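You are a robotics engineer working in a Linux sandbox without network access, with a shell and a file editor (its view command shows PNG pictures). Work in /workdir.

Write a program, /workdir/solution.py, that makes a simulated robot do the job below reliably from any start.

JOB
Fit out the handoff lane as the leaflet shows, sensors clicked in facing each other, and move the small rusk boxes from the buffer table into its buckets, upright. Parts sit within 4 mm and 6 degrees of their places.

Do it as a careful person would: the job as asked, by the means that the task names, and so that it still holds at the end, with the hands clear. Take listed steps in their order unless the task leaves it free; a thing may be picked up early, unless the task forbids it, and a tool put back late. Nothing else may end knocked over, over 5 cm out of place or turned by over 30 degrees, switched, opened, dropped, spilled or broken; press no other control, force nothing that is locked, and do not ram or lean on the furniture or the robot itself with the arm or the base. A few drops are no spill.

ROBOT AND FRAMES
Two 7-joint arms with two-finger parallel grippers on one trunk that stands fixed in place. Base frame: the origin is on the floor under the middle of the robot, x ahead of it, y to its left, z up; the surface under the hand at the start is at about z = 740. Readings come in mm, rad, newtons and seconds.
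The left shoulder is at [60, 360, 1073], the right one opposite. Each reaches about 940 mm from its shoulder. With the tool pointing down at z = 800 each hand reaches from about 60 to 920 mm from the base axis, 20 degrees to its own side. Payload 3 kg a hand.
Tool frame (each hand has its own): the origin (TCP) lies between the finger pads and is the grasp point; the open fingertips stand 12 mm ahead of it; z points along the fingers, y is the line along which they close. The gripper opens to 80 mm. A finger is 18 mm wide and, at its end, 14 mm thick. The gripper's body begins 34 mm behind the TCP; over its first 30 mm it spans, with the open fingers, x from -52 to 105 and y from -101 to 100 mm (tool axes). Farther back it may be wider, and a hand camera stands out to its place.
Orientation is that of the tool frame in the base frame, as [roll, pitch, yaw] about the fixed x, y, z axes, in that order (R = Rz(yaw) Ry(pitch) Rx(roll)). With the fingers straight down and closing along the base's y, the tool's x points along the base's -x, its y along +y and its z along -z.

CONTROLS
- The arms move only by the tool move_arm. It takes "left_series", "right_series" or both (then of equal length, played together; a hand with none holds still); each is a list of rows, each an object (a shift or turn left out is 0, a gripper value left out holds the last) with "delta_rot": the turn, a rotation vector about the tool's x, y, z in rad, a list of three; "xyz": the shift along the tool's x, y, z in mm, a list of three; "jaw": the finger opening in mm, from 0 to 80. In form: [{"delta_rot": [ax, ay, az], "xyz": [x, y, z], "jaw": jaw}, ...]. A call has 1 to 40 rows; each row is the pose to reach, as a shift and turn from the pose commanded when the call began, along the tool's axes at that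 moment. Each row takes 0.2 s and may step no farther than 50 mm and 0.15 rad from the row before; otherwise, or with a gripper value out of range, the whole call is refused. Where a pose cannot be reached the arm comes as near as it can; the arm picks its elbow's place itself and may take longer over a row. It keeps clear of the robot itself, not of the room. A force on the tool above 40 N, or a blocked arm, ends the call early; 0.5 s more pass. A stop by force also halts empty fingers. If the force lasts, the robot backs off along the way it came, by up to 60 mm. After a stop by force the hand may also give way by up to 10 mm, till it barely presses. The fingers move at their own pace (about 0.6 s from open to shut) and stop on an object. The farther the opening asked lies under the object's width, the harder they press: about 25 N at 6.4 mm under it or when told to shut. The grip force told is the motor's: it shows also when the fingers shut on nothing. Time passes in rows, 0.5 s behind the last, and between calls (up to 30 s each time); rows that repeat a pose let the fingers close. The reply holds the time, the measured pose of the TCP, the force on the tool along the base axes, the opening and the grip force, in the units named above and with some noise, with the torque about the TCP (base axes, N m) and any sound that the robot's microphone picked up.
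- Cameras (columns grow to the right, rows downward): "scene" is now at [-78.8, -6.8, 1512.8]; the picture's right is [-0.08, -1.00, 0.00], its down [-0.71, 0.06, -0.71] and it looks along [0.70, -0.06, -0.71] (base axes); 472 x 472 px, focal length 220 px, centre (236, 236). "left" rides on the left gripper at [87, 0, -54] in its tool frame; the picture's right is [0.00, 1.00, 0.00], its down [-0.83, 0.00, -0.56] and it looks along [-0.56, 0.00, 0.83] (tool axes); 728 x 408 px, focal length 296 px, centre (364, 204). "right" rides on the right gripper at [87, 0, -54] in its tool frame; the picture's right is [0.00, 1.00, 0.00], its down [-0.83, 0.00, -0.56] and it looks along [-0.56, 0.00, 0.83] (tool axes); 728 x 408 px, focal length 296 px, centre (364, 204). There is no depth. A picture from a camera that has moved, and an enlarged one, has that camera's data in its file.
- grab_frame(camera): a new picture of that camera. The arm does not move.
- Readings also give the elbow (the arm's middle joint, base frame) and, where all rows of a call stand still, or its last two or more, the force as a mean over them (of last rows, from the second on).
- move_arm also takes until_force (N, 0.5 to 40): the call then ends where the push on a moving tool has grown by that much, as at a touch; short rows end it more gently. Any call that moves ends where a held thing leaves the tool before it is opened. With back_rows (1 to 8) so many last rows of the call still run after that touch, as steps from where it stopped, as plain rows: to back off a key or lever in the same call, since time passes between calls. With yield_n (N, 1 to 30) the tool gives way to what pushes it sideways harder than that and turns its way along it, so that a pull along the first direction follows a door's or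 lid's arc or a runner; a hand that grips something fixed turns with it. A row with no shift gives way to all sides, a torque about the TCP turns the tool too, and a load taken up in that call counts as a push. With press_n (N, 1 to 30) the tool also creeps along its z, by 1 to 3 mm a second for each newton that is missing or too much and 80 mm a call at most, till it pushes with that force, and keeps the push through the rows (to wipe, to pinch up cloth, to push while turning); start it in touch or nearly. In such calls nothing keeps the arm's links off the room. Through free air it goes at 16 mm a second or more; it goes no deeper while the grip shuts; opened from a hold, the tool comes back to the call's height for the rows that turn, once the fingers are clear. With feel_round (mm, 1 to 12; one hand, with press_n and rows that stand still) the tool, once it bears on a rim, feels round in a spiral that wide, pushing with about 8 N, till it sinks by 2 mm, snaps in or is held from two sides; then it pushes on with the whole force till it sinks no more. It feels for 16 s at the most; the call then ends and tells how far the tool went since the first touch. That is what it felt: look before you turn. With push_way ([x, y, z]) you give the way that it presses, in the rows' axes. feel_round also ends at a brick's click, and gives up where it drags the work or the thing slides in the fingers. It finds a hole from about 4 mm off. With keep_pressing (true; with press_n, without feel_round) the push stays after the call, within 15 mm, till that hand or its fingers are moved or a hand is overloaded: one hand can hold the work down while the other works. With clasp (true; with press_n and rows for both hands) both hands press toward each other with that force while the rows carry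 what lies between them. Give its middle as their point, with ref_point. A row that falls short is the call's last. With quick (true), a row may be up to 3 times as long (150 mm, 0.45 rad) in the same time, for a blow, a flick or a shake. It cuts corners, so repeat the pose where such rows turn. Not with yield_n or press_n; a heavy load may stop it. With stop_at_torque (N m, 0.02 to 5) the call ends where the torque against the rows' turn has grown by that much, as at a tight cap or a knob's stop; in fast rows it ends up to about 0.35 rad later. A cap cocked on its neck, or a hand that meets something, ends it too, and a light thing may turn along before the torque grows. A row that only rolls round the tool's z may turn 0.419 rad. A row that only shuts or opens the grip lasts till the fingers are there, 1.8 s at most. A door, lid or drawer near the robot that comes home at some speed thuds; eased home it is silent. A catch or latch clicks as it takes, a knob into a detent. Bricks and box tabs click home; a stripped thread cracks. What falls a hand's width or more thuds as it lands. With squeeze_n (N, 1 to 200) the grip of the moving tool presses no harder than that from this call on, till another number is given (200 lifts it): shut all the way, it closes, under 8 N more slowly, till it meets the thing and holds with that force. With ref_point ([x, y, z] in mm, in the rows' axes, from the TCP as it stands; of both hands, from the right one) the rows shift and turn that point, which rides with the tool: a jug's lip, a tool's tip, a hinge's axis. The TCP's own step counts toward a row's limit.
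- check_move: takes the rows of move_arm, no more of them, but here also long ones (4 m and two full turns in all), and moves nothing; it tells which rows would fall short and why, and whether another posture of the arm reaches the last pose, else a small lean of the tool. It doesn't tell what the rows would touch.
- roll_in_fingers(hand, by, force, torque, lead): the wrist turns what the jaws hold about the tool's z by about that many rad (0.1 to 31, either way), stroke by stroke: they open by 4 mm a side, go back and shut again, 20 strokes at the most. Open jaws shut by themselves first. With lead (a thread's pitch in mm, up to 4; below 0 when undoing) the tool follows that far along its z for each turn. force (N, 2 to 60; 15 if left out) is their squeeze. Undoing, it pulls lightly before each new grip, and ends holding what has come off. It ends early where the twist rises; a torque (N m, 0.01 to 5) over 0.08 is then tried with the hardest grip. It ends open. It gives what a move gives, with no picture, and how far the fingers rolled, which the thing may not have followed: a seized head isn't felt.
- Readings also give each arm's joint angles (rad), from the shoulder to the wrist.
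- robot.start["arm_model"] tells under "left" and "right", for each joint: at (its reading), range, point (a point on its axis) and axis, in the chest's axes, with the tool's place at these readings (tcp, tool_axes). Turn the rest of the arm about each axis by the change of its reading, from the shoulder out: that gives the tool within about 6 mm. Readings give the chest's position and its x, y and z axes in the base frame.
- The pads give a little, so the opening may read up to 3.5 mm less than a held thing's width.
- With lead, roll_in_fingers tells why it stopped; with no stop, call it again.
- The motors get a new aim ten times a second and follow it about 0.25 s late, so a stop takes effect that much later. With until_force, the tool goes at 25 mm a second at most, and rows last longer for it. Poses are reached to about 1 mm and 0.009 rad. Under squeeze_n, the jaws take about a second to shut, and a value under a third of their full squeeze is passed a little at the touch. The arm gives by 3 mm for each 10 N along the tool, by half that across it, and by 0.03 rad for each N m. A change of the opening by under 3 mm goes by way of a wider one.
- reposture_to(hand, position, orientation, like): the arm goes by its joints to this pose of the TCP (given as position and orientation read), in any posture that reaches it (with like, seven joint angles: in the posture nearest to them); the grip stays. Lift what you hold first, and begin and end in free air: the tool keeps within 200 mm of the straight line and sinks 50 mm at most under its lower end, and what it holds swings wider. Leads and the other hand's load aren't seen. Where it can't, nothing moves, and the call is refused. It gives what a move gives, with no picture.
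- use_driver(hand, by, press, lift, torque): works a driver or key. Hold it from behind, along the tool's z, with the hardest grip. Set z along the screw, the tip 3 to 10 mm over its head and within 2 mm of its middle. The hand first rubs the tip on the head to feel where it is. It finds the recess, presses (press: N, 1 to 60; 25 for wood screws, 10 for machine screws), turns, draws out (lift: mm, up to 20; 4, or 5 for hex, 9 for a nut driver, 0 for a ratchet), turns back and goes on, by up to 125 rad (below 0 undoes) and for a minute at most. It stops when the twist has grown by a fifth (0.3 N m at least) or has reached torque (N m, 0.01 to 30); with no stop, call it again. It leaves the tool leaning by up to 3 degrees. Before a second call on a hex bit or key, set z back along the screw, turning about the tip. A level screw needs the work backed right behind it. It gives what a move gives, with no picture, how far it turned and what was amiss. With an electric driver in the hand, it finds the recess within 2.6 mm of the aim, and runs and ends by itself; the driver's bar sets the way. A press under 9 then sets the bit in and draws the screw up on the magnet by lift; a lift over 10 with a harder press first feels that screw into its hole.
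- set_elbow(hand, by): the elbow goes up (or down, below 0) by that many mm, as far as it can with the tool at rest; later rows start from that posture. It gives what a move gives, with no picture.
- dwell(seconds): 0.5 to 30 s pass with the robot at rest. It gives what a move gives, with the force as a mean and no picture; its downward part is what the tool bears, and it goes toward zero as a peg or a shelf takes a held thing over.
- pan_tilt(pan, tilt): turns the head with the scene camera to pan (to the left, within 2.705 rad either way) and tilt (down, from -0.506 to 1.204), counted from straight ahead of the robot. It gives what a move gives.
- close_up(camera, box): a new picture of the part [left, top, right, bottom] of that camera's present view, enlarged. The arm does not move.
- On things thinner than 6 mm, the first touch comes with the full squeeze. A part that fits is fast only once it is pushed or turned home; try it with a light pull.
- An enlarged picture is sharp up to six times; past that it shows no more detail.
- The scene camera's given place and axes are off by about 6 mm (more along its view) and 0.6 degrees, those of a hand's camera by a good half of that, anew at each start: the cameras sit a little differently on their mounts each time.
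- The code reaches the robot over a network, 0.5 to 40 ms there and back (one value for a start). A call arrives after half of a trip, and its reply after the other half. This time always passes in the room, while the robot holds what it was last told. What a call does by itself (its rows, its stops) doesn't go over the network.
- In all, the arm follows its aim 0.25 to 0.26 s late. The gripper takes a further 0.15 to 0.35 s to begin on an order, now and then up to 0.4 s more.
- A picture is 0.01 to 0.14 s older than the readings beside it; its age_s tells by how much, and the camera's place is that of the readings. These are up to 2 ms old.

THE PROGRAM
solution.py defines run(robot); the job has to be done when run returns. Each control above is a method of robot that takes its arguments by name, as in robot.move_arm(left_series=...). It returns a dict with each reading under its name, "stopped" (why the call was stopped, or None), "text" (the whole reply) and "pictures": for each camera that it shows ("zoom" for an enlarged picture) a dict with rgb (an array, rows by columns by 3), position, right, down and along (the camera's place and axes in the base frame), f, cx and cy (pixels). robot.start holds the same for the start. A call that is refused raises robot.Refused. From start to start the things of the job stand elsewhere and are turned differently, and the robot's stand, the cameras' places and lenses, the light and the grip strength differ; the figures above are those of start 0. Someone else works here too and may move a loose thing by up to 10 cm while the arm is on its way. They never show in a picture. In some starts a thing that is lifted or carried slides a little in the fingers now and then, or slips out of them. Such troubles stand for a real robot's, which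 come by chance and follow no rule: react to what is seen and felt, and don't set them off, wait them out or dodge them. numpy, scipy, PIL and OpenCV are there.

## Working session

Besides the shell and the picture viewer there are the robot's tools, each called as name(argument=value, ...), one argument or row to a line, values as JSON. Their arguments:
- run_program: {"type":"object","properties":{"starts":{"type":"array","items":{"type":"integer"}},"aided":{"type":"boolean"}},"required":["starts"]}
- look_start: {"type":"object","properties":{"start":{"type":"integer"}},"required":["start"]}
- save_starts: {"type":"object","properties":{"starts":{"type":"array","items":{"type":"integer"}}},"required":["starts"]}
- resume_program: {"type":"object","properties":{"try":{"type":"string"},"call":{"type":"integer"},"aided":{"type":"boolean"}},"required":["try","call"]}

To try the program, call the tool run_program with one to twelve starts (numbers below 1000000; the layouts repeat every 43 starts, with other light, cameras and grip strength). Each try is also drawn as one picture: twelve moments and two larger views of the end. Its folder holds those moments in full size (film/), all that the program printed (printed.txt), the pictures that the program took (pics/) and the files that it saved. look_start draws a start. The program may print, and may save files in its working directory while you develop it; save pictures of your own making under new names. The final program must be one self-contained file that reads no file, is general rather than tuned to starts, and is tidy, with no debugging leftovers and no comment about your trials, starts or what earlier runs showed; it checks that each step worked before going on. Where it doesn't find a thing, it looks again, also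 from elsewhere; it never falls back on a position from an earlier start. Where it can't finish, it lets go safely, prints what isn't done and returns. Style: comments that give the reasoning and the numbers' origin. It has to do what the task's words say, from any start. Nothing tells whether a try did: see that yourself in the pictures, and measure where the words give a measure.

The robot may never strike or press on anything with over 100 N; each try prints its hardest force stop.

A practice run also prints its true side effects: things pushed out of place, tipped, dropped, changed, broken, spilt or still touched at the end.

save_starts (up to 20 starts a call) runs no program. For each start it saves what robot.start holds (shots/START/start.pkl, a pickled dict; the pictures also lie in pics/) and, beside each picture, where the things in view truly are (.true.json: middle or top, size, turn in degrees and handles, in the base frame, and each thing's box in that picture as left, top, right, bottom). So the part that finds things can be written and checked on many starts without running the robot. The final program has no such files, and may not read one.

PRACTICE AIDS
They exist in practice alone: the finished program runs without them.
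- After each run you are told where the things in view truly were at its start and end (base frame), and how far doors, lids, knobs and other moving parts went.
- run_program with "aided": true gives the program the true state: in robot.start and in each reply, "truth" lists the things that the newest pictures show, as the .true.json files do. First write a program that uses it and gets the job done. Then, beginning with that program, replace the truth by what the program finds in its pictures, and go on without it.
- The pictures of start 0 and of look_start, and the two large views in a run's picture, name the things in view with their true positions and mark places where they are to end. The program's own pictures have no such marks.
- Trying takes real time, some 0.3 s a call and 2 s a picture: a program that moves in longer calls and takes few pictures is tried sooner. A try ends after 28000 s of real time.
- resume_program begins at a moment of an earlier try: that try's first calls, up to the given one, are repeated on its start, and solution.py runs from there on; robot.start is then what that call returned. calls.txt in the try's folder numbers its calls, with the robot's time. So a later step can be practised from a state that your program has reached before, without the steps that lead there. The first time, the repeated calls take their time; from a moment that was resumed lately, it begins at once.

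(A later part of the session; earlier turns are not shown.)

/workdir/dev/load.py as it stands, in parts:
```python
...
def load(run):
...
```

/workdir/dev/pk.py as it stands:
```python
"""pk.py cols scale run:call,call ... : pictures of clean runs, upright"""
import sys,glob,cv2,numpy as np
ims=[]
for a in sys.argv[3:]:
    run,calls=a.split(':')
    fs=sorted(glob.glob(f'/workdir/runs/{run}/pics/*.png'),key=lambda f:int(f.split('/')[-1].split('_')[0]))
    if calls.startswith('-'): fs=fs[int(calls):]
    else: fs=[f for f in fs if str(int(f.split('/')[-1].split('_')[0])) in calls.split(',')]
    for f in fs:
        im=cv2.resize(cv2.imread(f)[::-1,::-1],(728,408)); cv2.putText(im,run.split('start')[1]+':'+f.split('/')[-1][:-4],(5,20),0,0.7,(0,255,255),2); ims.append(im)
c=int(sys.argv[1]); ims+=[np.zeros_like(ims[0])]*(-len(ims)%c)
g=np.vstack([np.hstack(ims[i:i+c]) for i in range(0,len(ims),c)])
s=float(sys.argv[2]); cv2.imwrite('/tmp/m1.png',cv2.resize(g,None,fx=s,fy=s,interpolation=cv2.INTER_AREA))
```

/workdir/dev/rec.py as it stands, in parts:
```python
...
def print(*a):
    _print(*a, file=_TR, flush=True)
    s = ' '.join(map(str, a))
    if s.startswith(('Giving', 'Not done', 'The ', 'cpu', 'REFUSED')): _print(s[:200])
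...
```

View /tmp/m1.png

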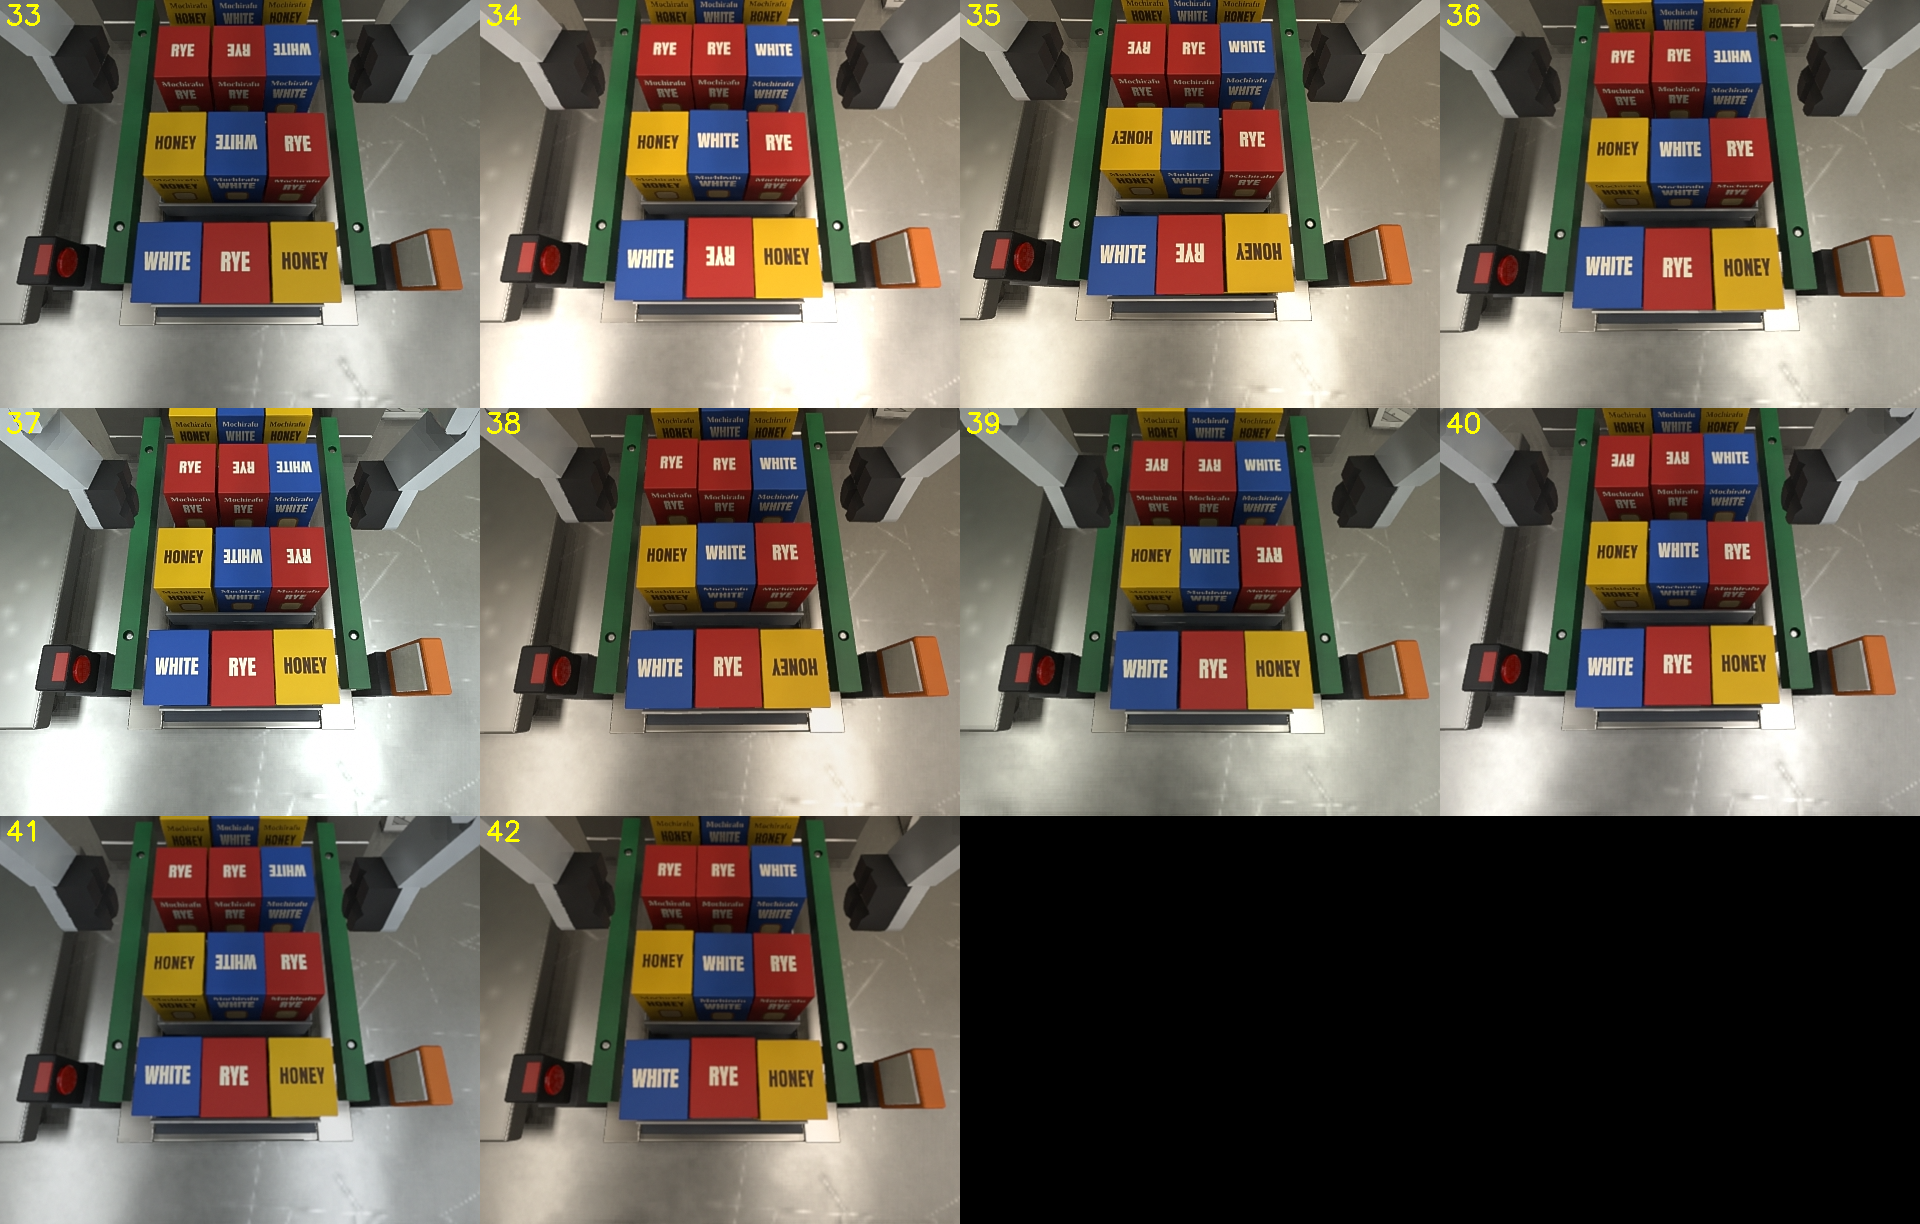

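```bash
cd /workdir && python - <<'E'
import json,glob,numpy as np
L=[l.split() for l in open('runs/052_start36/calls.txt')]
P={int(f.split('/')[-1].split('_')[0]):f for f in glob.glob('runs/052_start36/pics/*.json')}
prev=0; out=[]
for l in L:
    n=int(l[0]); t=float(l[1])
    if n<225: prev=t; continue
    if n in P:
        j=json.load(open(P[n])); pos=np.round(j.get('position',[0,0,0])).astype(int)
        out.append('\n%d t%.0f %s %s |'%(n,t,P[n].split('_')[-1][0],pos))
    else: out.append(' %s%.1f'%({'move_arm':''}.get(l[3],l[3]+':'),t-prev))
    prev=t
print(''.join(out))
E
cat src/e_cell.py | sed -n '44,160p'
```

```text
 1.5 1.3 0.9 1.8 grab_frame:0.0 4.7 grab_frame:0.1
232 t381 z [547 -16 934] | 3.1 1.3 1.4 1.3 2.3 2.4 1.5 grab_frame:0.0 2.3
242 t397 r [548 -14 962] | 1.8
244 t399 r [ 784 -467  914] | 2.9 grab_frame:0.0 3.2 grab_frame:0.0 13.6 close_up:0.0 3.7
252 t422 z [ 547 -243  952] | 5.2 4.3 grab_frame:0.0 1.6 3.1 1.3 1.4 1.3 3.5 1.3 close_up:0.0
264 t446 r [ 547 -241  981] | 1.1 2.8
267 t452 r [523 178 942] | 1.5 1.3 1.7 grab_frame:0.0 1.8 6.1 1.9 grab_frame:0.0
276 t468 r [ 609   49 1043] | 3.1
278 t473 r [ 632  105 1036] | 1.3
280 t476 r [ 638   77 1048] | 6.0 1.7
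283 t483 r [ 594  -13 1036] | 1.5
285 t487 r [ 685 -114 1110] | 0.9
287 t490 z [592 160 970] | 0.9
289 t492 z [592  10 970] | grab_frame:0.0 6.4 5.1
293 t504 l [731 464 922] | 2.3 3.1 1.7 1.3 2.0 0.9 4.4
301 t521 z [664 -89 914] | 1.5 grab_frame:0.0 2.9 grab_frame:0.0 5.5 set_elbow:1.0 2.9 grab_frame:0.0
310 t538 l [663 -92 930] | grab_frame:0.0 3.1 grab_frame:0.0
314 t545 l [750 327 931] | grab_frame:0.0 2.5 grab_frame:0.0 13.2 close_up:0.0 3.8 close_up:0.0 4.8
323 t571 z [680 -11 924] | 4.8 grab_frame:0.0 2.0 3.1 1.7 1.4
330 t585 l [681  -7 941] | 2.9 close_up:0.0 1.5
334 t594 r [453 195 945] | 0.9 1.3 1.0 1.7 grab_frame:0.0 4.6 3.5 grab_frame:0.0 1.5
344 t612 r [ 537  256 1068] | 1.9
346 t615 r [ 416  303 1037] | 1.4 2.9 1.7 close_up:0.0
351 t623 l [ 537  258 1071] | 2.7
353 t626 l [ 410  272 1038] | 1.3
355 t629 l [ 501  357 1049] | 1.7
357 t630 l [ 456  158 1037] | 4.2
359 t634 l [ 530  153 1050] | 2.1 3.1
362 t642 z [358 337 958] | 1.3
364 t644 z [359 187 959] | 2.9 1.3 close_up:0.0
368 t650 r [432 172 950] | 1.1 1.1 2.7 1.1 1.5 0.9
375 t660 z [681 -51 995] | grab_frame:0.0 3.6 grab_frame:0.0 1.4 3.1 1.7 1.3
383 t672 r [679 -51 976] | 1.3 4.5
386 t678 l [769 412 943] | 1.4 1.1 6.0 1.1 1.3 0.9 1.7
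394 t691 z [613 -89 937] | 1.8 3.3 1.9 grab_frame:0.0 1.5 3.2 1.3
402 t706 l [613 -91 954] | 1.3
404 t710 l [588 342 964] | 1.8 close_up:0.0 1.4 2.7 1.1 1.4 1.3
412 t721 z [625  -9 960] | grab_frame:0.0 3.2 grab_frame:0.0 1.4 3.2 1.3 1.3 1.3 2.1
422 t736 l [625  -7 978] | close_up:0.1
424 t738 l [480 322 977] | 2.7 1.5 1.4 1.3 1.7 grab_frame:0.0 3.2
432 t750 z [ 703   28 1020] | 1.4 3.1 1.7 1.4 1.3 3.3 close_up:0.0
440 t764 l [705  29 987] | 1.1 5.9 1.8 1.3
445 t774 l [624 280 955] | 1.7 grab_frame:0.0 2.3 1.7 grab_frame:0.0 1.4 3.1
453 t786 z [541 -89 949] | 1.3 1.8 1.9 1.7 close_up:0.0 1.4
460 t795 l [541 -93 965] | 2.8
462 t800 l [669 181 960] | 1.5 1.4 1.7 grab_frame:0.0 3.1 1.7 grab_frame:0.0 1.3
471 t813 z [531 -10 954] | 1.7 1.3 1.7 6.0 1.7 close_up:0.0
478 t827 l [531  -9 972] | 1.1
480 t831 l [696 268 966] | 1.4 1.5 0.9 1.7 grab_frame:0.0 5.2
487 t842 z [ 627   36 1011] | 1.4 3.1 1.7 1.4 1.3 2.7 close_up:0.0 1.5
496 t856 l [625  34 976] | 1.2 0.9
499 t860 l [642 153 936] | close_up:0.0 1.4 1.2 5.9 1.5 1.3 1.3
507 t874 z [550 -16 969] | grab_frame:0.0 4.2 grab_frame:0.0 2.0 grab_frame:0.0 3.5 grab_frame:0.0
515 t885 l [547 -19 987] | 1.5 5.1
518 t894 l [417 387 849] | grab_frame:0.0 6.0

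class Cell:
    """The two arms and what is known of the bench: moving without touching, and looking."""

    def __init__(self, robot):
        self.robot = robot
        readings = dict(robot.start)
        self.left, self.right = Arm(robot, "left", readings), Arm(robot, "right", readings)
        self.arms = [self.left, self.right]
        self.places, self.parts = [], []
        self.parked = set()
        self.searches = 0
        # Until the leaflet is measured, all the room behind the loose parts counts as taken.
        self.stand = Solids.spanning((0, 200, -300, 450, 0, 312)).moved(
            pose((190, -533, BENCH)) @ SHEET)

    def known(self, *but):
        """The fixtures and all parts that lie in known places."""
        resting = [part for part in self.parts if not part.lost and part.in_hand is None]
        return sum((part.solids for part in resting if part not in but), FIXTURES + self.stand)

    def obstacles(self):
        unsure = not self.parts or any(part.lost for part in self.parts)
        return self.known() + MACHINE + (LOST_ROOM if unsure else LOOSE_ROOM)

    def hover(self, body, tool, least=0.0):
        """The lowest pose above this one, by `least` or more, from which a body can travel."""
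        return raised(tool, clear_height(body, tool, self.obstacles(), TRAVEL_GAP, least))

    def route(self, arm, goal, body):
        """Waypoints of a free way to a tool pose, or None; roomy and low ways come first."""
        def via(tool, back, upright):
            """The pose drawn back by this share of the way to the lane's end; if it is to be
            upright too, it is turned a part of the way from the wrist's stops."""
            tool = pose(X * back * min(0, -120 - tool[0, 3])) @ tool
            return aimed(tool[:3, 3], 0.6 * arm.coordinates(tool)[3]) if upright else tool

        def free(waypoints, rate):
            tools = np.vstack([start[None]] + [arm.path(a, b, 12) for a, b in
                                               zip([start] + waypoints, waypoints)])
            if np.isinf(arm.strain(tools[1:], ease=0.4)).any():
                return False
            # The ends may be tighter than TRAVEL_GAP; away from them the gap opens at this rate.
            gaps = body.gaps_at(tools, obstacles, TRAVEL_GAP)
            steps = norm(np.diff(tools[:, :2, 3], axis=0), axis=1) + 100 * norm(
                np.diff(tools[:, :3, 0], axis=0), axis=1)
            opening = rate * np.r_[0, np.cumsum(steps)]
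            need = np.minimum(gaps[0] + opening, max(gaps[-1], 0) + opening[-1] - opening)
            return np.all(gaps > np.minimum(need, TRAVEL_GAP) - 1)

        start, obstacles = self.hover(body, arm.tool), self.obstacles()
        rise = [start] if start[2, 3] > arm.tool[2, 3] + 3 else []
        if free([goal], 0.15):
            return rise + [goal]
        detours = (0, False), (1, False), (1, True), (0.3, True), (0, True)
        lifts = 0, 20, 45, 75, 110, 160
        for rate, detour, lift in itertools.product((0.15, 0.03), detours, lifts):
            height = max(start[2, 3], goal[2, 3]) + lift
            up, over = (raised(tool, height - tool[2, 3]) for tool in (start, goal))
            waypoints = [up, via(up, *detour), via(over, *detour), over, goal]
            waypoints = [b for a, b in zip([start] + waypoints, waypoints)
                         if abs(a - b).max() > 1e-3]
            if waypoints and free(waypoints, rate):
                return rise * (waypoints[0] is not up) + waypoints
        return None

    def steer(self, arm, goal, jaw=None):
        """Takes a hand, with what it holds, round the obstacles to a pose. Its fingers narrow
        to `jaw` before it sets out, or widen to it when it is there."""
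        if jaw and jaw < arm.jaw - 2:
            arm.grip(jaw)
        waypoints = self.route(arm, goal, arm.body())
        if waypoints is None:
            raise Trouble("no free way for the %s hand" % arm.side)
        for waypoint in waypoints:
            arm.move(waypoint, settle=2 * (waypoint is waypoints[-1]))
        if jaw and jaw > arm.jaw + 2:
            arm.grip(jaw)

    def park(self, arm):
        if arm not in self.parked:
            self.steer(arm, inv(arm.lane) @ arm.waiting)
            self.parked.add(arm)

    def travel(self, arm, goal, jaw=None):
        """Takes a hand to a pose, after the other one has made way.

        Left to itself the elbow drifts aside, and the shoulder may then flip over and run into
        its stop. So the elbow is put upright first; after a flip, or a move that fell short, the
        arm takes a fresh posture where there is room to swing.
        """
        self.park(self.left if arm is self.right else self.right)
        if 0.5 < arm.twist < np.pi / 2:
            arm.raise_elbow()
        if arm.twist > 1.2 or arm.hindered:
            self.park(arm)
            arm.unwind()
        self.parked.discard(arm)
        self.steer(arm, goal, jaw)

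    def look(self, target, distance, heading=0.0, slope=0.3, arms=None):
        """Brings a camera to look at the target, as near as can be to the wished distance,
        heading and slope (from straight down). Returns its arm."""
        turns, slopes, scales = np.array(list(itertools.product(
            np.linspace(-2, 2, 17), np.linspace(0, 0.75, 6), (1, 1.25, 1.6, 2.2)))).T
        tools = aimed(target, heading + turns, CAMERA_TILT - slope - slopes)
        tools[:, :3, 3] -= tools[:, :3, :3] @ CAMERA[:3, 3]
        tools[:, :3, 3] -= (tools @ CAMERA)[:, :3, 2] * distance * scales[:, None]
        costs = abs(turns) + 2 * slopes + 2 * (scales - 1)
        costs[hand(OPEN).gaps_at(tools, self.obstacles()) < 20] = np.inf
        arms = arms or self.arms
        costs = costs + [arm.strain(tools, ease=1.5) + (arm in self.parked) for arm in arms]
        if np.isinf(costs.min()):
            raise Trouble("no camera can get a view")
        which, index = np.unravel_index(costs.argmin(), costs.shape)
        self.travel(arms[which], tools[index], jaw=OPEN)
        return arms[which]
```

View /workdir/runs/052_start36/film.png

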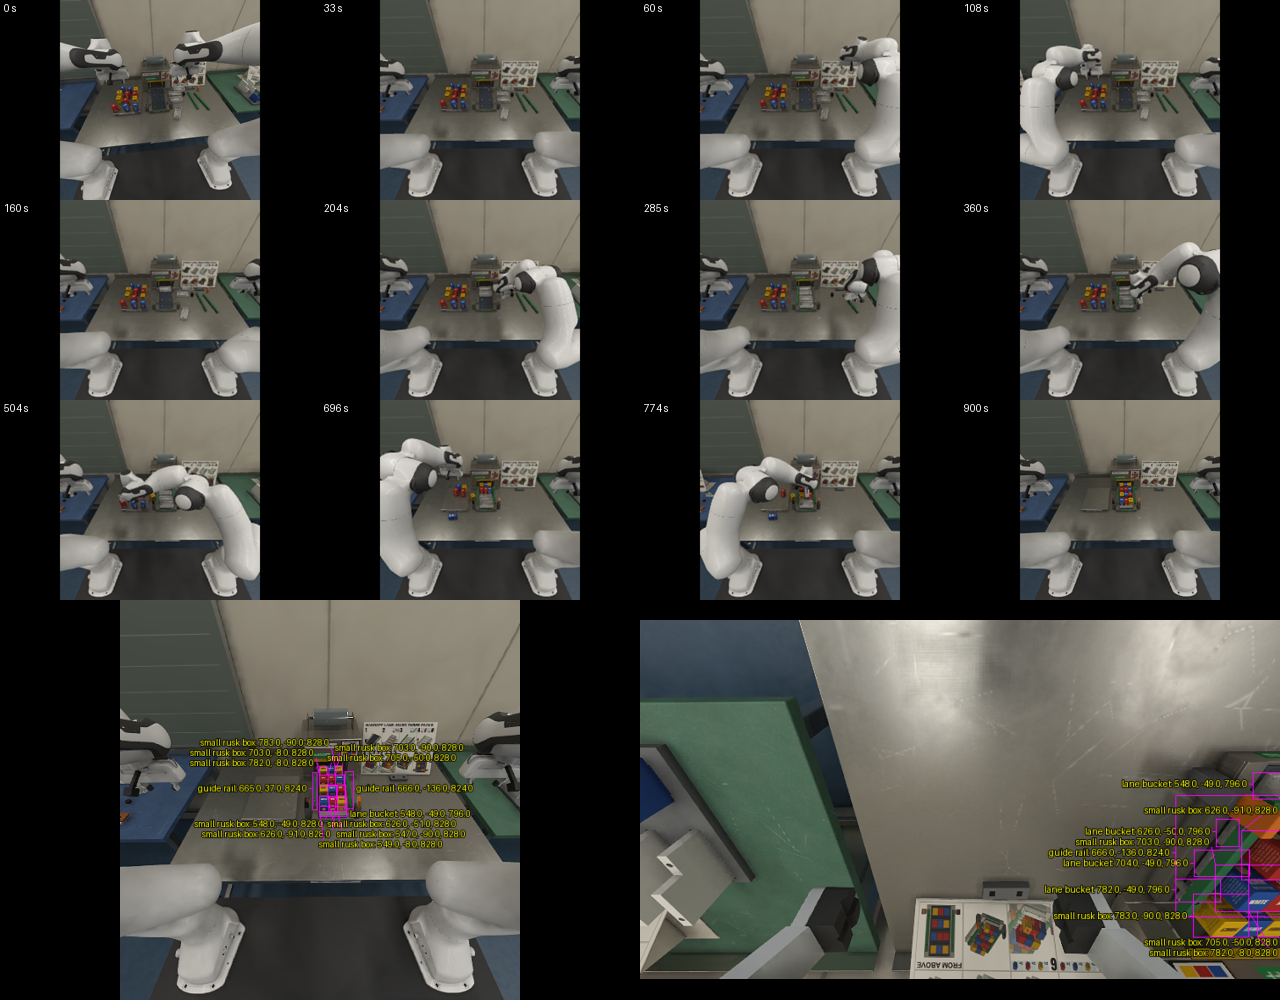

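```bash
cd /workdir && grep -n -E 'reposture|set_elbow' runs/052_start36/calls.txt; python - <<'E'
import json,glob,numpy as np
L=[l.split() for l in open('runs/052_start36/calls.txt')]
F=sorted(glob.glob('runs/052_start36/pics/*.json'))
F=[f for f in F if not f.split('/')[-1].startswith('000')]
pc=[l for l in L if l[3] in('grab_frame','close_up')]
print(len(F),len(pc))
P={int(l[0]):f for l,f in zip(pc[::-1],F[::-1])}
prev=0; out=[]
for l in L:
    n=int(l[0]); t=float(l[1])
    if n<75: prev=t; continue
    if n in P:
        j=json.load(open(P[n])); pos=np.round(j.get('position',[0,0,0])).astype(int)
        out.append('\n%d t%.0f %s %s |'%(n,t,P[n].split('/')[-1][:5],pos))
    else: out.append(' %s%.1f'%({'move_arm':''}.get(l[3],l[3]+':'),t-prev))
    prev=t
print(''.join(out))
E
```

```text
77:77 120.4 s set_elbow
116:116 194.3 s set_elbow
307:307 531.6 s set_elbow
323:323 570.7 s set_elbow
383:383 672.0 s set_elbow
127 127

75 t112 090_l [ 661  350 1059] | 7.1 set_elbow:1.1 6.5
79 t127 096_r [ 740 -309  862] | 1.6 3.1 1.1 1.4 1.5 1.6 5.7 2.1 1.3
89 t146 108_z [686  13 878] | 1.5 1.9 1.5 1.3 0.9 1.3
96 t155 116_r [684  13 894] | 5.0 5.1
99 t165 120_l [ 378 -213  881] | 1.5 3.1 1.1 1.4 1.5 2.7 1.7
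107 t178 129_z [678  37 900] | 1.5 2.0 1.9 1.3 1.3 2.2
114 t188 137_l [677  37 916] | 4.9 set_elbow:1.4 3.7 1.5
119 t200 143_r [ 695 -322  896] | 1.6 3.1 1.1 1.3 1.6 1.9 1.7
127 t212 152_z [ 599 -129  908] | 1.5 1.1 2.0 0.9 1.3 0.9 1.9
135 t221 161_r [ 599 -129  925] | 2.3 2.5 2.3
139 t229 166_r [ 788 -391  895] | 2.0 3.1 0.9 1.4 1.5 2.2 2.1 1.3
148 t243 176_z [ 520 -125  907] | 1.6 1.9 1.0 1.5 0.9 2.2
155 t252 183_r [ 521 -125  925] | 3.4 1.3
158 t257 187_r [ 529 -434  896] | 2.2 3.1 1.1 1.4 1.3 3.5
165 t270 195_z [566  36 934] | 1.5 2.5 1.1 1.5 0.9 1.7
172 t279 202_r [565  34 955] | 4.3
174 t283 204_r [ 506 -533  895] | 1.9 3.2 1.1 1.3 1.3 3.1
181 t295 212_z [ 565 -137  936] | 1.4 2.5 4.7 1.3 1.5 1.0 1.7
189 t309 221_r [ 566 -137  957] | 4.5
191 t314 223_r [ 725 -429  896] | 1.4 3.1 1.2 1.3 1.5 3.0 1.3
199 t326 232_z [547 -16 934] | 1.4 2.4 1.7 1.2 1.1 1.4 0.9 1.7
208 t338 242_r [548 -14 962] | 6.7
210 t345 244_r [ 784 -467  914] | 1.4 3.1 1.6 1.4 1.3 6.1
217 t360 252_z [ 547 -243  952] | 1.5 1.1 1.1 1.1 2.3 1.7 0.8 1.5 1.3 0.9 1.8
229 t375 264_r [ 547 -241  981] | 4.7
231 t380 267_r [523 178 942] | 1.6 3.1 1.3 1.4 1.3 2.3 2.4 1.5
240 t395 276_r [ 609   49 1043] | 2.3
242 t397 278_r [ 632  105 1036] | 1.8
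244 t399 280_r [ 638   77 1048] | 2.9
246 t402 283_r [ 594  -13 1036] | 3.2
248 t405 285_r [ 685 -114 1110] | 13.6
250 t418 287_z [592 160 970] | 3.7
252 t422 289_z [592  10 970] | 5.2 4.3
255 t432 293_l [731 464 922] | 1.6 3.1 1.3 1.4 1.3 3.5 1.3
263 t445 301_z [664 -89 914] | 1.4 1.1 2.8 1.5 1.5 1.3 1.7
271 t456 310_l [663 -92 930] | 1.8 6.1 1.9
275 t466 314_l [750 327 931] | 1.6 3.1 1.7 1.3 1.6 6.0 1.7
283 t483 323_z [680 -11 924] | 1.5 2.7 0.9 1.3 0.9 1.7
290 t492 330_l [681  -7 941] | 6.4 5.1
293 t504 334_r [453 195 945] | 2.3 3.1 1.7 1.3 2.0 0.9 4.4 1.3 1.5
303 t522 344_r [ 537  256 1068] | 2.9
305 t525 346_r [ 416  303 1037] | 5.5 set_elbow:1.0 2.9
309 t534 351_l [ 537  258 1071] | 3.0
311 t538 353_l [ 410  272 1038] | 3.1
313 t541 355_l [ 501  357 1049] | 4.8
315 t545 357_l [ 456  158 1037] | 2.5
317 t548 359_l [ 530  153 1050] | 13.2
319 t561 362_z [358 337 958] | 3.8
321 t565 364_z [359 187 959] | 4.8 set_elbow:1.0 4.8
325 t576 368_r [432 172 950] | 2.0 3.1 1.7 1.4 1.3 2.9
332 t588 375_z [681 -51 995] | 1.5 4.9 0.9 1.3 1.0 1.7
339 t599 383_r [679 -51 976] | 4.6 3.5
342 t607 386_l [769 412 943] | 1.5 3.1 1.9 1.3 1.4 2.9 1.7
350 t621 394_z [613 -89 937] | 1.5 2.7 1.1 1.3 0.9 1.7
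357 t630 402_l [613 -91 954] | 4.2
359 t634 404_l [588 342 964] | 2.1 3.1 1.8 1.3 1.3 2.9 1.3
367 t648 412_z [625  -9 960] | 1.5 1.1 1.1 2.7 1.1 1.5 0.9 1.8
376 t660 422_l [625  -7 978] | 3.6
378 t664 424_l [480 322 977] | 1.4 3.1 1.7 1.3 set_elbow:0.9 1.3 4.5
386 t678 432_z [ 703   28 1020] | 1.4 1.1 6.0 1.1 1.3 0.9 1.7
394 t691 440_l [705  29 987] | 1.8 3.3 1.9
398 t698 445_l [624 280 955] | 1.5 3.2 1.3 1.3 1.3 2.7 1.8
406 t711 453_z [541 -89 949] | 1.4 2.7 1.1 1.4 1.3 1.7
413 t721 460_l [541 -93 965] | 3.2
415 t724 462_l [669 181 960] | 1.4 3.2 1.3 1.3 1.3 2.1 1.7
423 t737 471_z [531 -10 954] | 1.4 2.7 1.5 1.4 1.3 1.7
430 t747 478_l [531  -9 972] | 3.2
432 t750 480_l [696 268 966] | 1.4 3.1 1.7 1.4 1.3 3.3
439 t762 487_z [ 627   36 1011] | 1.5 1.1 5.9 1.8 1.3 0.9 1.7
447 t776 496_l [625  34 976] | 2.3 1.7
450 t780 499_l [642 153 936] | 1.4 3.1 1.1 1.3 1.8 1.9 1.7
458 t792 507_z [550 -16 969] | 1.4 1.1 2.8 1.7 1.5 1.4 1.7
466 t804 515_l [547 -19 987] | 3.1 1.7
469 t809 518_l [417 387 849] | 1.3 3.2 1.7 1.3 1.7 6.0 1.7
477 t826 527_z [551 -10 995] | 1.4 1.1 2.7 1.4 1.5 0.9 1.7
485 t836 535_l [ 550   -7 1011] | 5.2
487 t842 537_l [710 274 966] | 1.4 3.1 1.7 1.4 1.3 2.7
494 t853 544_z [ 548   37 1010] | 1.5 1.7 1.2 0.9 1.3
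500 t860 551_z [ 548   36 1011] | 1.4 1.2 5.9 1.5 1.3 1.3 1.7
508 t874 559_l [548  37 977] | 4.2
510 t878 561_l [ 527  -50 1051] | 2.0
512 t880 563_l [ 595  -50 1022] | 3.5
514 t884 565_l [ 637 -111 1050] | 1.0 1.5 5.1 2.0
519 t894 570_l [ 672   18 1049] | 6.0
```

```bash
cd /workdir && python dev/pk.py 3 0.8 052_start36:267,276,278,280,289,334,344,346,368; ls -la /tmp/*.png | sort -k8 | tail -3; cat dev/pk.py | tail -5; sed -n '/^def search_round/,$p' src/f_survey.py
```

```text
-rw-r--r-- 1 agent agent 1930220 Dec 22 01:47 /tmp/m2.png
-rw-r--r-- 1 agent agent 2333890 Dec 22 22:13 /tmp/m1.png
-rw-r--r-- 1 agent agent 2436843 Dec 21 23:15 /tmp/m3.png
    for f in fs:
        im=cv2.resize(cv2.imread(f)[::-1,::-1],(728,408)); cv2.putText(im,run.split('start')[1]+':'+f.split('/')[-1][:-4],(5,20),0,0.7,(0,255,255),2); ims.append(im)
c=int(sys.argv[1]); ims+=[np.zeros_like(ims[0])]*(-len(ims)%c)
g=np.vstack([np.hstack(ims[i:i+c]) for i in range(0,len(ims),c)])
s=float(sys.argv[2]); cv2.imwrite('/tmp/m1.png',cv2.resize(g,None,fx=s,fy=s,interpolation=cv2.INTER_AREA))
def search_round(cell, x, y, twist):
    """Looks round a point, from five sides, for parts that were moved or have fallen.

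    What has fallen may hide other parts or may have knocked them over, so the search comes
    both before and after the check of those.
    """
    def pick_out():
        for kind in lost_kinds(cell):
            fits = [fit(kind, part.pose, views, 2 * np.array(RESTING), cell.known())
                    for part in cell.parts if part.lost and part.kind is kind]
            fits += upright_fits(cell, kind, views, area)
            guesses = tumbled(kind, views, strange_edges(views, cell.known()), cell.known())
            fits += fits_any_way(cell, kind, guesses, views)
            yield from adopt(cell, kind, fits, views)

    area = around(x, y, 200)
    views = [cell.look((x, y, 800), 270, heading + twist, slope).view()
             for heading, slope in ((0, 0), (-0.5, 0.5), (-1.6, 0.4), (0.5, 0.5), (1.6, 0.4))]
    found = list(pick_out())
    others = [part for part in cell.parts
              if not part.lost and part not in found and within(part.middle, area)]
    review(cell, views, others)
    if any(part.lost for part in others):
        found += pick_out()
    for part in found:
        examine(cell, part)


def search(cell):
    """Looks for lost parts, first where they were last and then ever farther away."""
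    cell.searches += 1
    twist = 0.4 * np.sin(2 * cell.searches)   # a repeated search looks from other sides
    visited = []
    while any(part.lost for part in cell.parts):
        last = [part.middle[:2] for part in cell.parts if part.lost]
        spots = [spot for spot in last + sorted(SEARCH_SPOTS, key=lambda spot: norm(spot - last[0]))
                 if all(norm(np.subtract(spot, other)) > 70 for other in visited)]
        if not spots:
            return
        visited.append(spots[0])
        search_round(cell, *spots[0], twist)
```

View /tmp/m1.png

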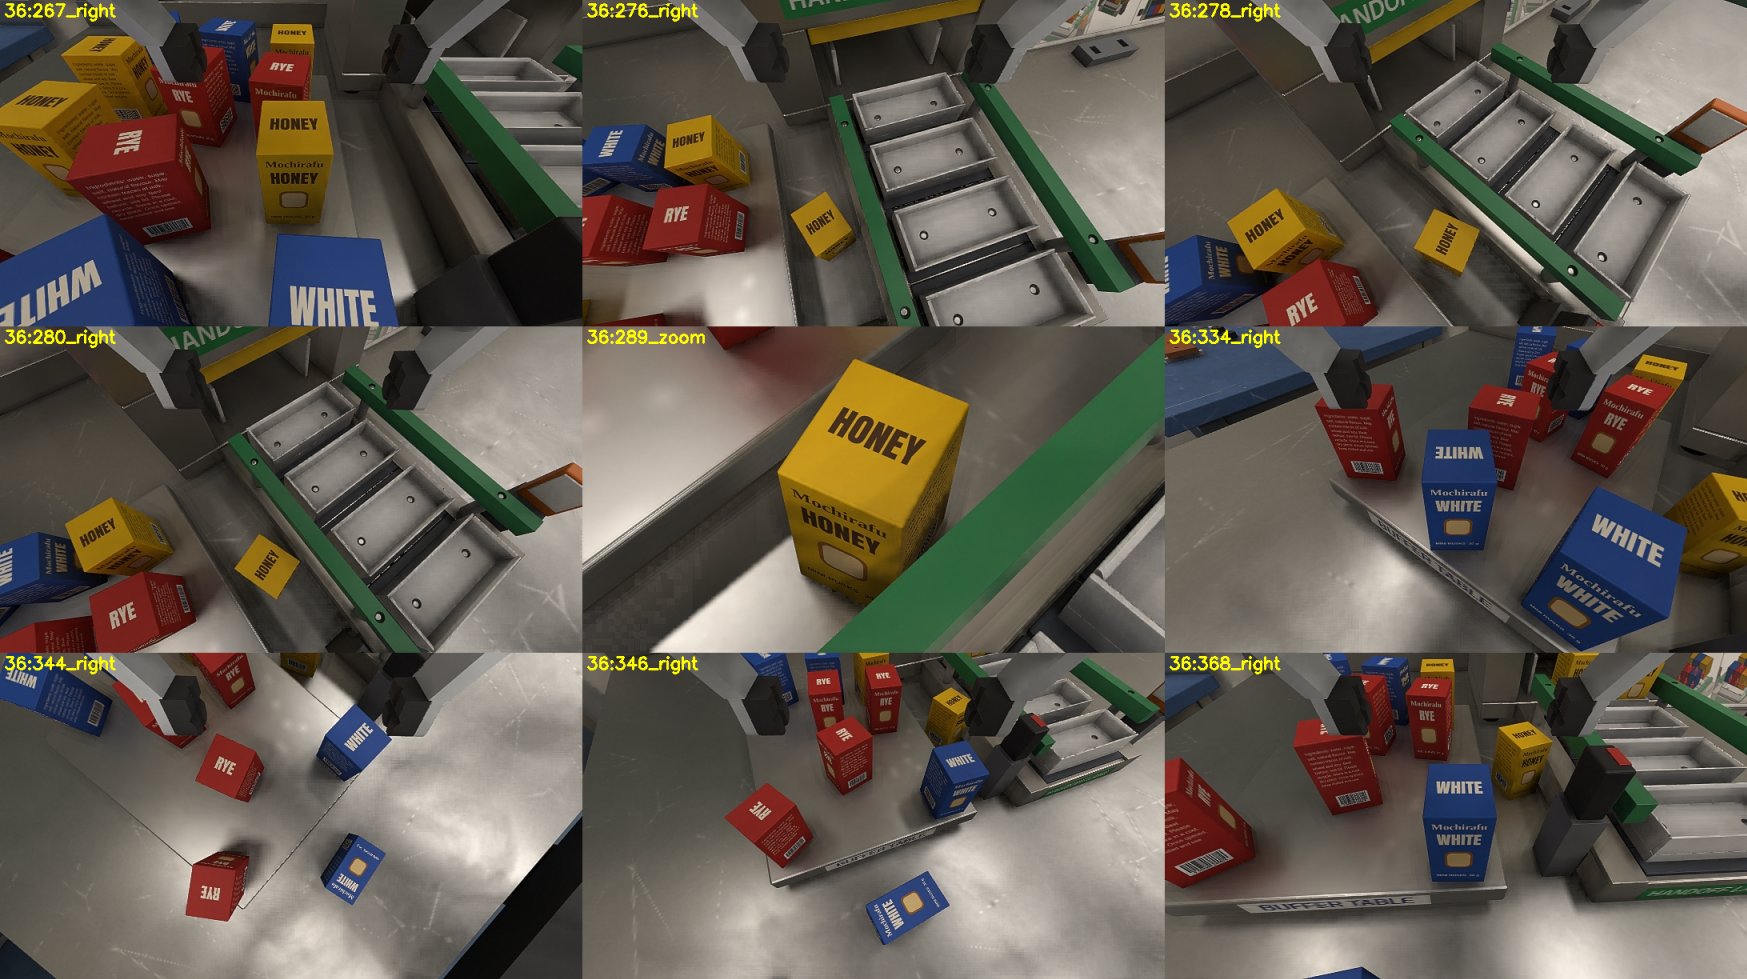

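```bash
cd /workdir && cat > /tmp/peek.py <<'E'
def run(robot):
    print(robot.start["text"][-600:])
E
cp /tmp/peek.py solution.py
```

```text
(no output)
```

resume_program(
  try="052_start36",
  call=230,
)

```text
start 36: the program ran to its end; ended at 380 s after 0 calls; force stops 1, the hardest at 40 N; side effects: none; picture: runs/053_start36/film.png
truly, at the start (base frame, mm): lane bucket middle [467.0, -221.0, 756.0], turned -22.0 degrees; lane bucket middle [645.0, -244.0, 756.0], turned -91.0 degrees; lane bucket middle [733.0, -246.0, 756.0], turned -98.0 degrees; lane bucket middle [815.0, -316.0, 756.0], turned -92.0 degrees; guide rail middle [628.0, -423.0, 750.0], turned -84.0 degrees; guide rail middle [603.0, -510.0, 750.0], turned -76.0 degrees; small rusk box middle [782.0, 247.0, 817.0], turned -14.0 degrees; small rusk box middle [545.0, 364.0, 817.0], turned 32.0 degrees; small rusk box middle [647.0, 337.0, 817.0], turned -96.0 degrees; small rusk box middle [626.0, 179.0, 817.0], turned -89.0 degrees; small rusk box middle [802.0, 326.0, 817.0], turned 21.0 degrees; small rusk box middle [695.0, 188.0, 817.0], turned -100.0 degrees; small rusk box middle [610.0, 267.0, 817.0], turned -164.0 degrees; small rusk box middle [709.0, 263.0, 817.0], turned -101.0 degrees; small rusk box middle [537.0, 258.0, 817.0], turned 127.0 degrees; small rusk box middle [733.0, 345.0, 817.0], turned -180.0 degrees
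truly, at the end (base frame, mm): lane bucket middle [704.0, -49.0, 796.0], turned -90.0 degrees; lane bucket middle [782.0, -50.0, 796.0], turned 90.0 degrees; lane bucket middle [626.0, -50.0, 796.0], turned -90.0 degrees; lane bucket middle [548.0, -50.0, 796.0], turned -90.0 degrees; guide rail middle [665.0, 37.0, 824.0], turned -90.0 degrees; guide rail middle [666.0, -136.0, 824.0], turned -90.0 degrees; small rusk box middle [782.0, 247.0, 817.0], turned -14.0 degrees; small rusk box middle [545.0, 364.0, 817.0], turned 32.0 degrees; small rusk box middle [647.0, 337.0, 817.0], turned -96.0 degrees; small rusk box middle [626.0, 179.0, 817.0], turned -89.0 degrees; small rusk box middle [802.0, 326.0, 817.0], turned 21.0 degrees; small rusk box middle [695.0, 188.0, 817.0], turned -100.0 degrees; small rusk box middle [610.0, 267.0, 817.0], turned -164.0 degrees; small rusk box middle [709.0, 263.0, 817.0], turned -101.0 degrees; small rusk box middle [537.0, 258.0, 817.0], turned 127.0 degrees; small rusk box middle [733.0, 345.0, 817.0], turned -180.0 degrees
w: [32.6, 328.9, 1399.7]
right_position: [616.3, 179.4, 901.0]
right_orientation: [-3.14, 0.131, -3.137]
right_contact_force: [-0.2, -0.2, 0.6]
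right_mean force: [0.18, 0.11, -0.07]
right_moment: [0.01, 0.01, -0.07]
right_grip_width: 80.2
right_grasp_force: 0.1
right_joint angles: [0.859, 0.864, -0.105, 1.227, -0.017, 0.962, 0.799]
right_elbow: [256.8, -144.6, 1215.4]
right joints allow a turn about the tool's z of: [1.396, -4.712]
chest position: [0.1, 0.1, 1073.0]
chest axes: [[1.0, 0.0, 0.0], [0.0, 1.0, 0.0], [0.0, 0.0, 1.0]]
head pan, tilt: [0.0, 0.801]
stops so far: 1, the hardest at 40 N
```

```bash
cd /workdir && cp solution_052.py solution.py; ls runs/053*; tail -3 runs/053*/calls.txt
```

```text
calls.txt
film
film.png
printed.txt
solution.py
228 374.9 s move_arm
229 374.9 s grab_frame
230 379.6 s move_arm
```

```bash
cd /workdir && sed -n '217,226p' runs/052_start36/calls.txt; grep -h -B1 -A1 "'press_n': 1}" runs/051_*/trace.txt | grep -v '^--' | sed -e 's/(right hand)//' -e 's/(left hand)//' | cut -c1-150 | head -48; printf 'def run(robot):\n    print(robot.start["text"][:1500])\n    print("...", robot.start["text"][-200:])\n' > solution.py
```

```text
217 359.8 s close_up
218 361.3 s move_arm
219 362.4 s move_arm
220 363.5 s move_arm
221 364.6 s move_arm
222 366.9 s move_arm
223 368.6 s move_arm
224 369.4 s move_arm
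225 370.9 s move_arm
226 372.2 s move_arm
     [271] {'press_n': 10.0, 'feel_round': 3} err [  0.10  -0.50 -11.50] F [ 0.40 -1.00  1.20] jaw 21.5 ['the right tool went since the first touch: [
     [272] {'press_n': 1} err [ 0.00  0.00  0.00] F [ 0.20  0.10  0.30] jaw 21.5  z 807.7
     [273] {'until_force': 3} err [ 0.00  0.00 -8.00] F [-0.50 -1.10  0.10] jaw 21.5 ['stopped in row 5 : touch'] z 807.7
     [292] {'press_n': 10} err [-0.10  0.60 -0.90] F [-3.00  1.40  8.80] jaw 35.3 ['heard: snap'] z 807.2
     [293] {'press_n': 1} err [-0.00 -0.10  0.00] F [-1.10  2.50  2.10] jaw 35.3  z 807.2
     [294] {'until_force': 3} err [ 0.00  0.00 -8.00] F [ 0.70  2.90 -0.50] jaw 35.3 ['stopped in row 4 : touch'] z 807.2
     [246] {'until_force': 10.0} err [ 0.20 -0.70  1.69] F [ 0.20 -1.20  1.50] jaw 29.7 ['heard: snap'] z 807.7
     [247] {'press_n': 1} err [ 0.00  0.00  0.00] F [ 0.50 -3.90  1.50] jaw 29.7  z 807.7
     [248] {'until_force': 3} err [ 0.00  0.00 -8.00] F [ 1.00 -0.90 -0.30] jaw 29.7 ['stopped in row 4 : touch'] z 807.7
     [264] {'until_force': 10.0} err [-0.40  0.00  3.04] F [ 0.40 -0.40 -0.40] jaw 15.4 ['heard: snap', 'stopped in row 9 : touch'] z 809.0
     [265] {'press_n': 1} err [ 0.00  0.00  0.00] F [ 0.40 -0.40 -0.30] jaw 15.4  z 809.0
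     [266] {'until_force': 3} err [ 0.00  0.00 -8.00] F [ 0.80  0.20  0.20] jaw 15.4 ['stopped in row 4 : touch'] z 809.0
     [239] {'until_force': 10.0} err [-0.50 -0.40  2.05] F [-0.40 -1.90  3.10] jaw 21.8 ['heard: snap'] z 808.0
     [240] {'press_n': 1} err [ 0.00  0.00  0.00] F [ 0.20  0.20  0.10] jaw 21.8  z 808.0
     [241] {'until_force': 3} err [ 0.00  0.00 -8.00] F [ 0.20 -0.50 -0.60] jaw 21.8 ['stopped in row 5 : touch'] z 808.0
     [258] {'until_force': 10.0} err [ 0.30 -0.20  1.69] F [ 2.40 -3.20  5.40] jaw 35.5 ['heard: snap'] z 807.7
     [259] {'press_n': 1} err [ 0.00  0.00  0.00] F [ 2.60 -2.40  3.40] jaw 35.5  z 807.7
     [260] {'until_force': 3} err [ 0.00  0.00 -8.00] F [ 1.20 -0.30  0.50] jaw 35.5 ['stopped in row 4 : touch'] z 807.7
     [251] {'until_force': 10.0} err [-0.20  0.40  2.05] F [-0.10  1.80  1.90] jaw 29.5 ['heard: snap'] z 808.1
     [252] {'press_n': 1} err [ 0.00  0.00 -0.10] F [-2.10 -3.20  1.90] jaw 29.3  z 808.0
     [253] {'until_force': 3} err [-0.00 -0.20 -7.90] F [ 0.40 -0.10  0.20] jaw 29.3 ['stopped in row 1 : touch'] z 808.1
     [304] {'until_force': 10.0} err [-1.50  0.10  4.89] F [-4.00 -0.60  2.00] jaw 15.0 ['heard: snap', 'stopped in row 8 : touch'] z 810.9
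     [305] {'press_n': 1} err [ 0.00  0.00  0.00] F [-6.80 -1.50  3.00] jaw 15.0  z 810.9
     [306] {'until_force': 3} err [-0.20  0.00 -8.00] F [-2.20  0.00 -0.80] jaw 15.0 ['stopped in row 1 : touch'] z 810.9
     [254] {'until_force': 10.0} err [ 0.20 -0.10  2.11] F [-0.60 -0.90  0.50] jaw 29.7 ['heard: snap', 'stopped in row 9 : touch'] z 808.1
     [255] {'press_n': 1} err [ 0.00  0.00  0.00] F [-1.20 -2.40  1.70] jaw 29.7  z 808.1
     [256] {'until_force': 3} err [ 0.00  0.00 -8.00] F [ 0.00 -0.40 -1.00] jaw 29.7 ['stopped in row 1 : touch'] z 808.1
     [275] {'until_force': 10.0} err [-0.30 -0.50  3.43] F [-0.80 -1.90 -0.10] jaw 35.1 ['heard: snap', 'stopped in row 9 : touch'] z 809.5
     [276] {'press_n': 1} err [-0.00  0.10  0.00] F [-0.10 -2.60  0.60] jaw 35.1  z 809.4
     [277] {'until_force': 3} err [ 0.00  0.00 -8.00] F [-0.20 -0.90 -0.20] jaw 35.1 ['stopped in row 2 : touch'] z 809.4
     [224] {'until_force': 10.0} err [-0.10 -0.60  2.19] F [-3.60 -4.60  7.30] jaw 29.5 ['heard: snap'] z 808.2
     [225] {'press_n': 1} err [ 0.00  0.00  0.00] F [-1.40 -3.30  1.40] jaw 29.5  z 808.2
     [226] {'until_force': 3} err [ 0.00  0.00 -8.00] F [ 0.20  0.30  0.70] jaw 29.5 ['stopped in row 1 : touch'] z 808.2
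     [243] {'until_force': 10.0} err [-0.90 -0.30  3.71] F [ 0.90 -0.80 -0.30] jaw 14.9 ['heard: snap', 'stopped in row 9 : touch'] z 809.7
     [244] {'press_n': 1} err [-0.20 -0.10  0.00] F [-1.30 -0.40 -2.40] jaw 14.9  z 809.7
     [245] {'until_force': 3} err [ 0.00  0.00 -8.00] F [-0.40 -1.50 -1.80] jaw 14.9 ['stopped in row 1 : touch'] z 809.7
     [283] {'until_force': 10.0} err [ 0.10  0.40  1.41] F [-0.80 -1.60  4.10] jaw 29.6 ['heard: snap'] z 807.4
     [284] {'press_n': 1} err [ 0.00  0.00  0.00] F [ 0.50  0.20  0.90] jaw 29.6  z 807.4
     [285] {'until_force': 3} err [ 0.00  0.00 -8.00] F [-0.10 -0.30 -0.90] jaw 29.6 ['stopped in row 6 : touch'] z 807.4
     [304] {'until_force': 10.0} err [ 0.70 -0.70  2.30] F [ 2.40 -0.10  2.60] jaw 35.3 ['heard: snap'] z 808.3
     [305] {'press_n': 1} err [-0.00 -0.10  0.00] F [ 4.20 -0.90  0.60] jaw 35.3  z 808.3
     [306] {'until_force': 3} err [ 0.10 -0.50 -8.10] F [ 3.70 -0.70 -1.10] jaw 35.3 ['stopped in row 3 : touch'] z 808.2
     [227] {'until_force': 10.0} err [-0.30 -0.30  1.52] F [-0.50 -1.10  2.80] jaw 29.3 ['heard: snap'] z 807.5
     [228] {'press_n': 1} err [ 0.00  0.00  0.00] F [-1.20 -1.10  2.80] jaw 29.3  z 807.5
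     [229] {'until_force': 3} err [ 0.00  0.00 -8.00] F [-0.30  0.40 -0.20] jaw 29.3 ['stopped in row 4 : touch'] z 807.5
     [288] {'until_force': 10.0} err [-0.20  0.30  1.85] F [-0.90 -0.30  2.70] jaw 35.5 ['heard: snap'] z 807.8
     [289] {'press_n': 1} err [ 0.00  0.00  0.00] F [-0.20  0.50  0.10] jaw 35.5  z 807.8
     [290] {'until_force': 3} err [ 0.00  0.00 -8.00] F [ 0.10 -0.10  0.00] jaw 35.5 ['stopped in row 3 : touch'] z 807.8
```

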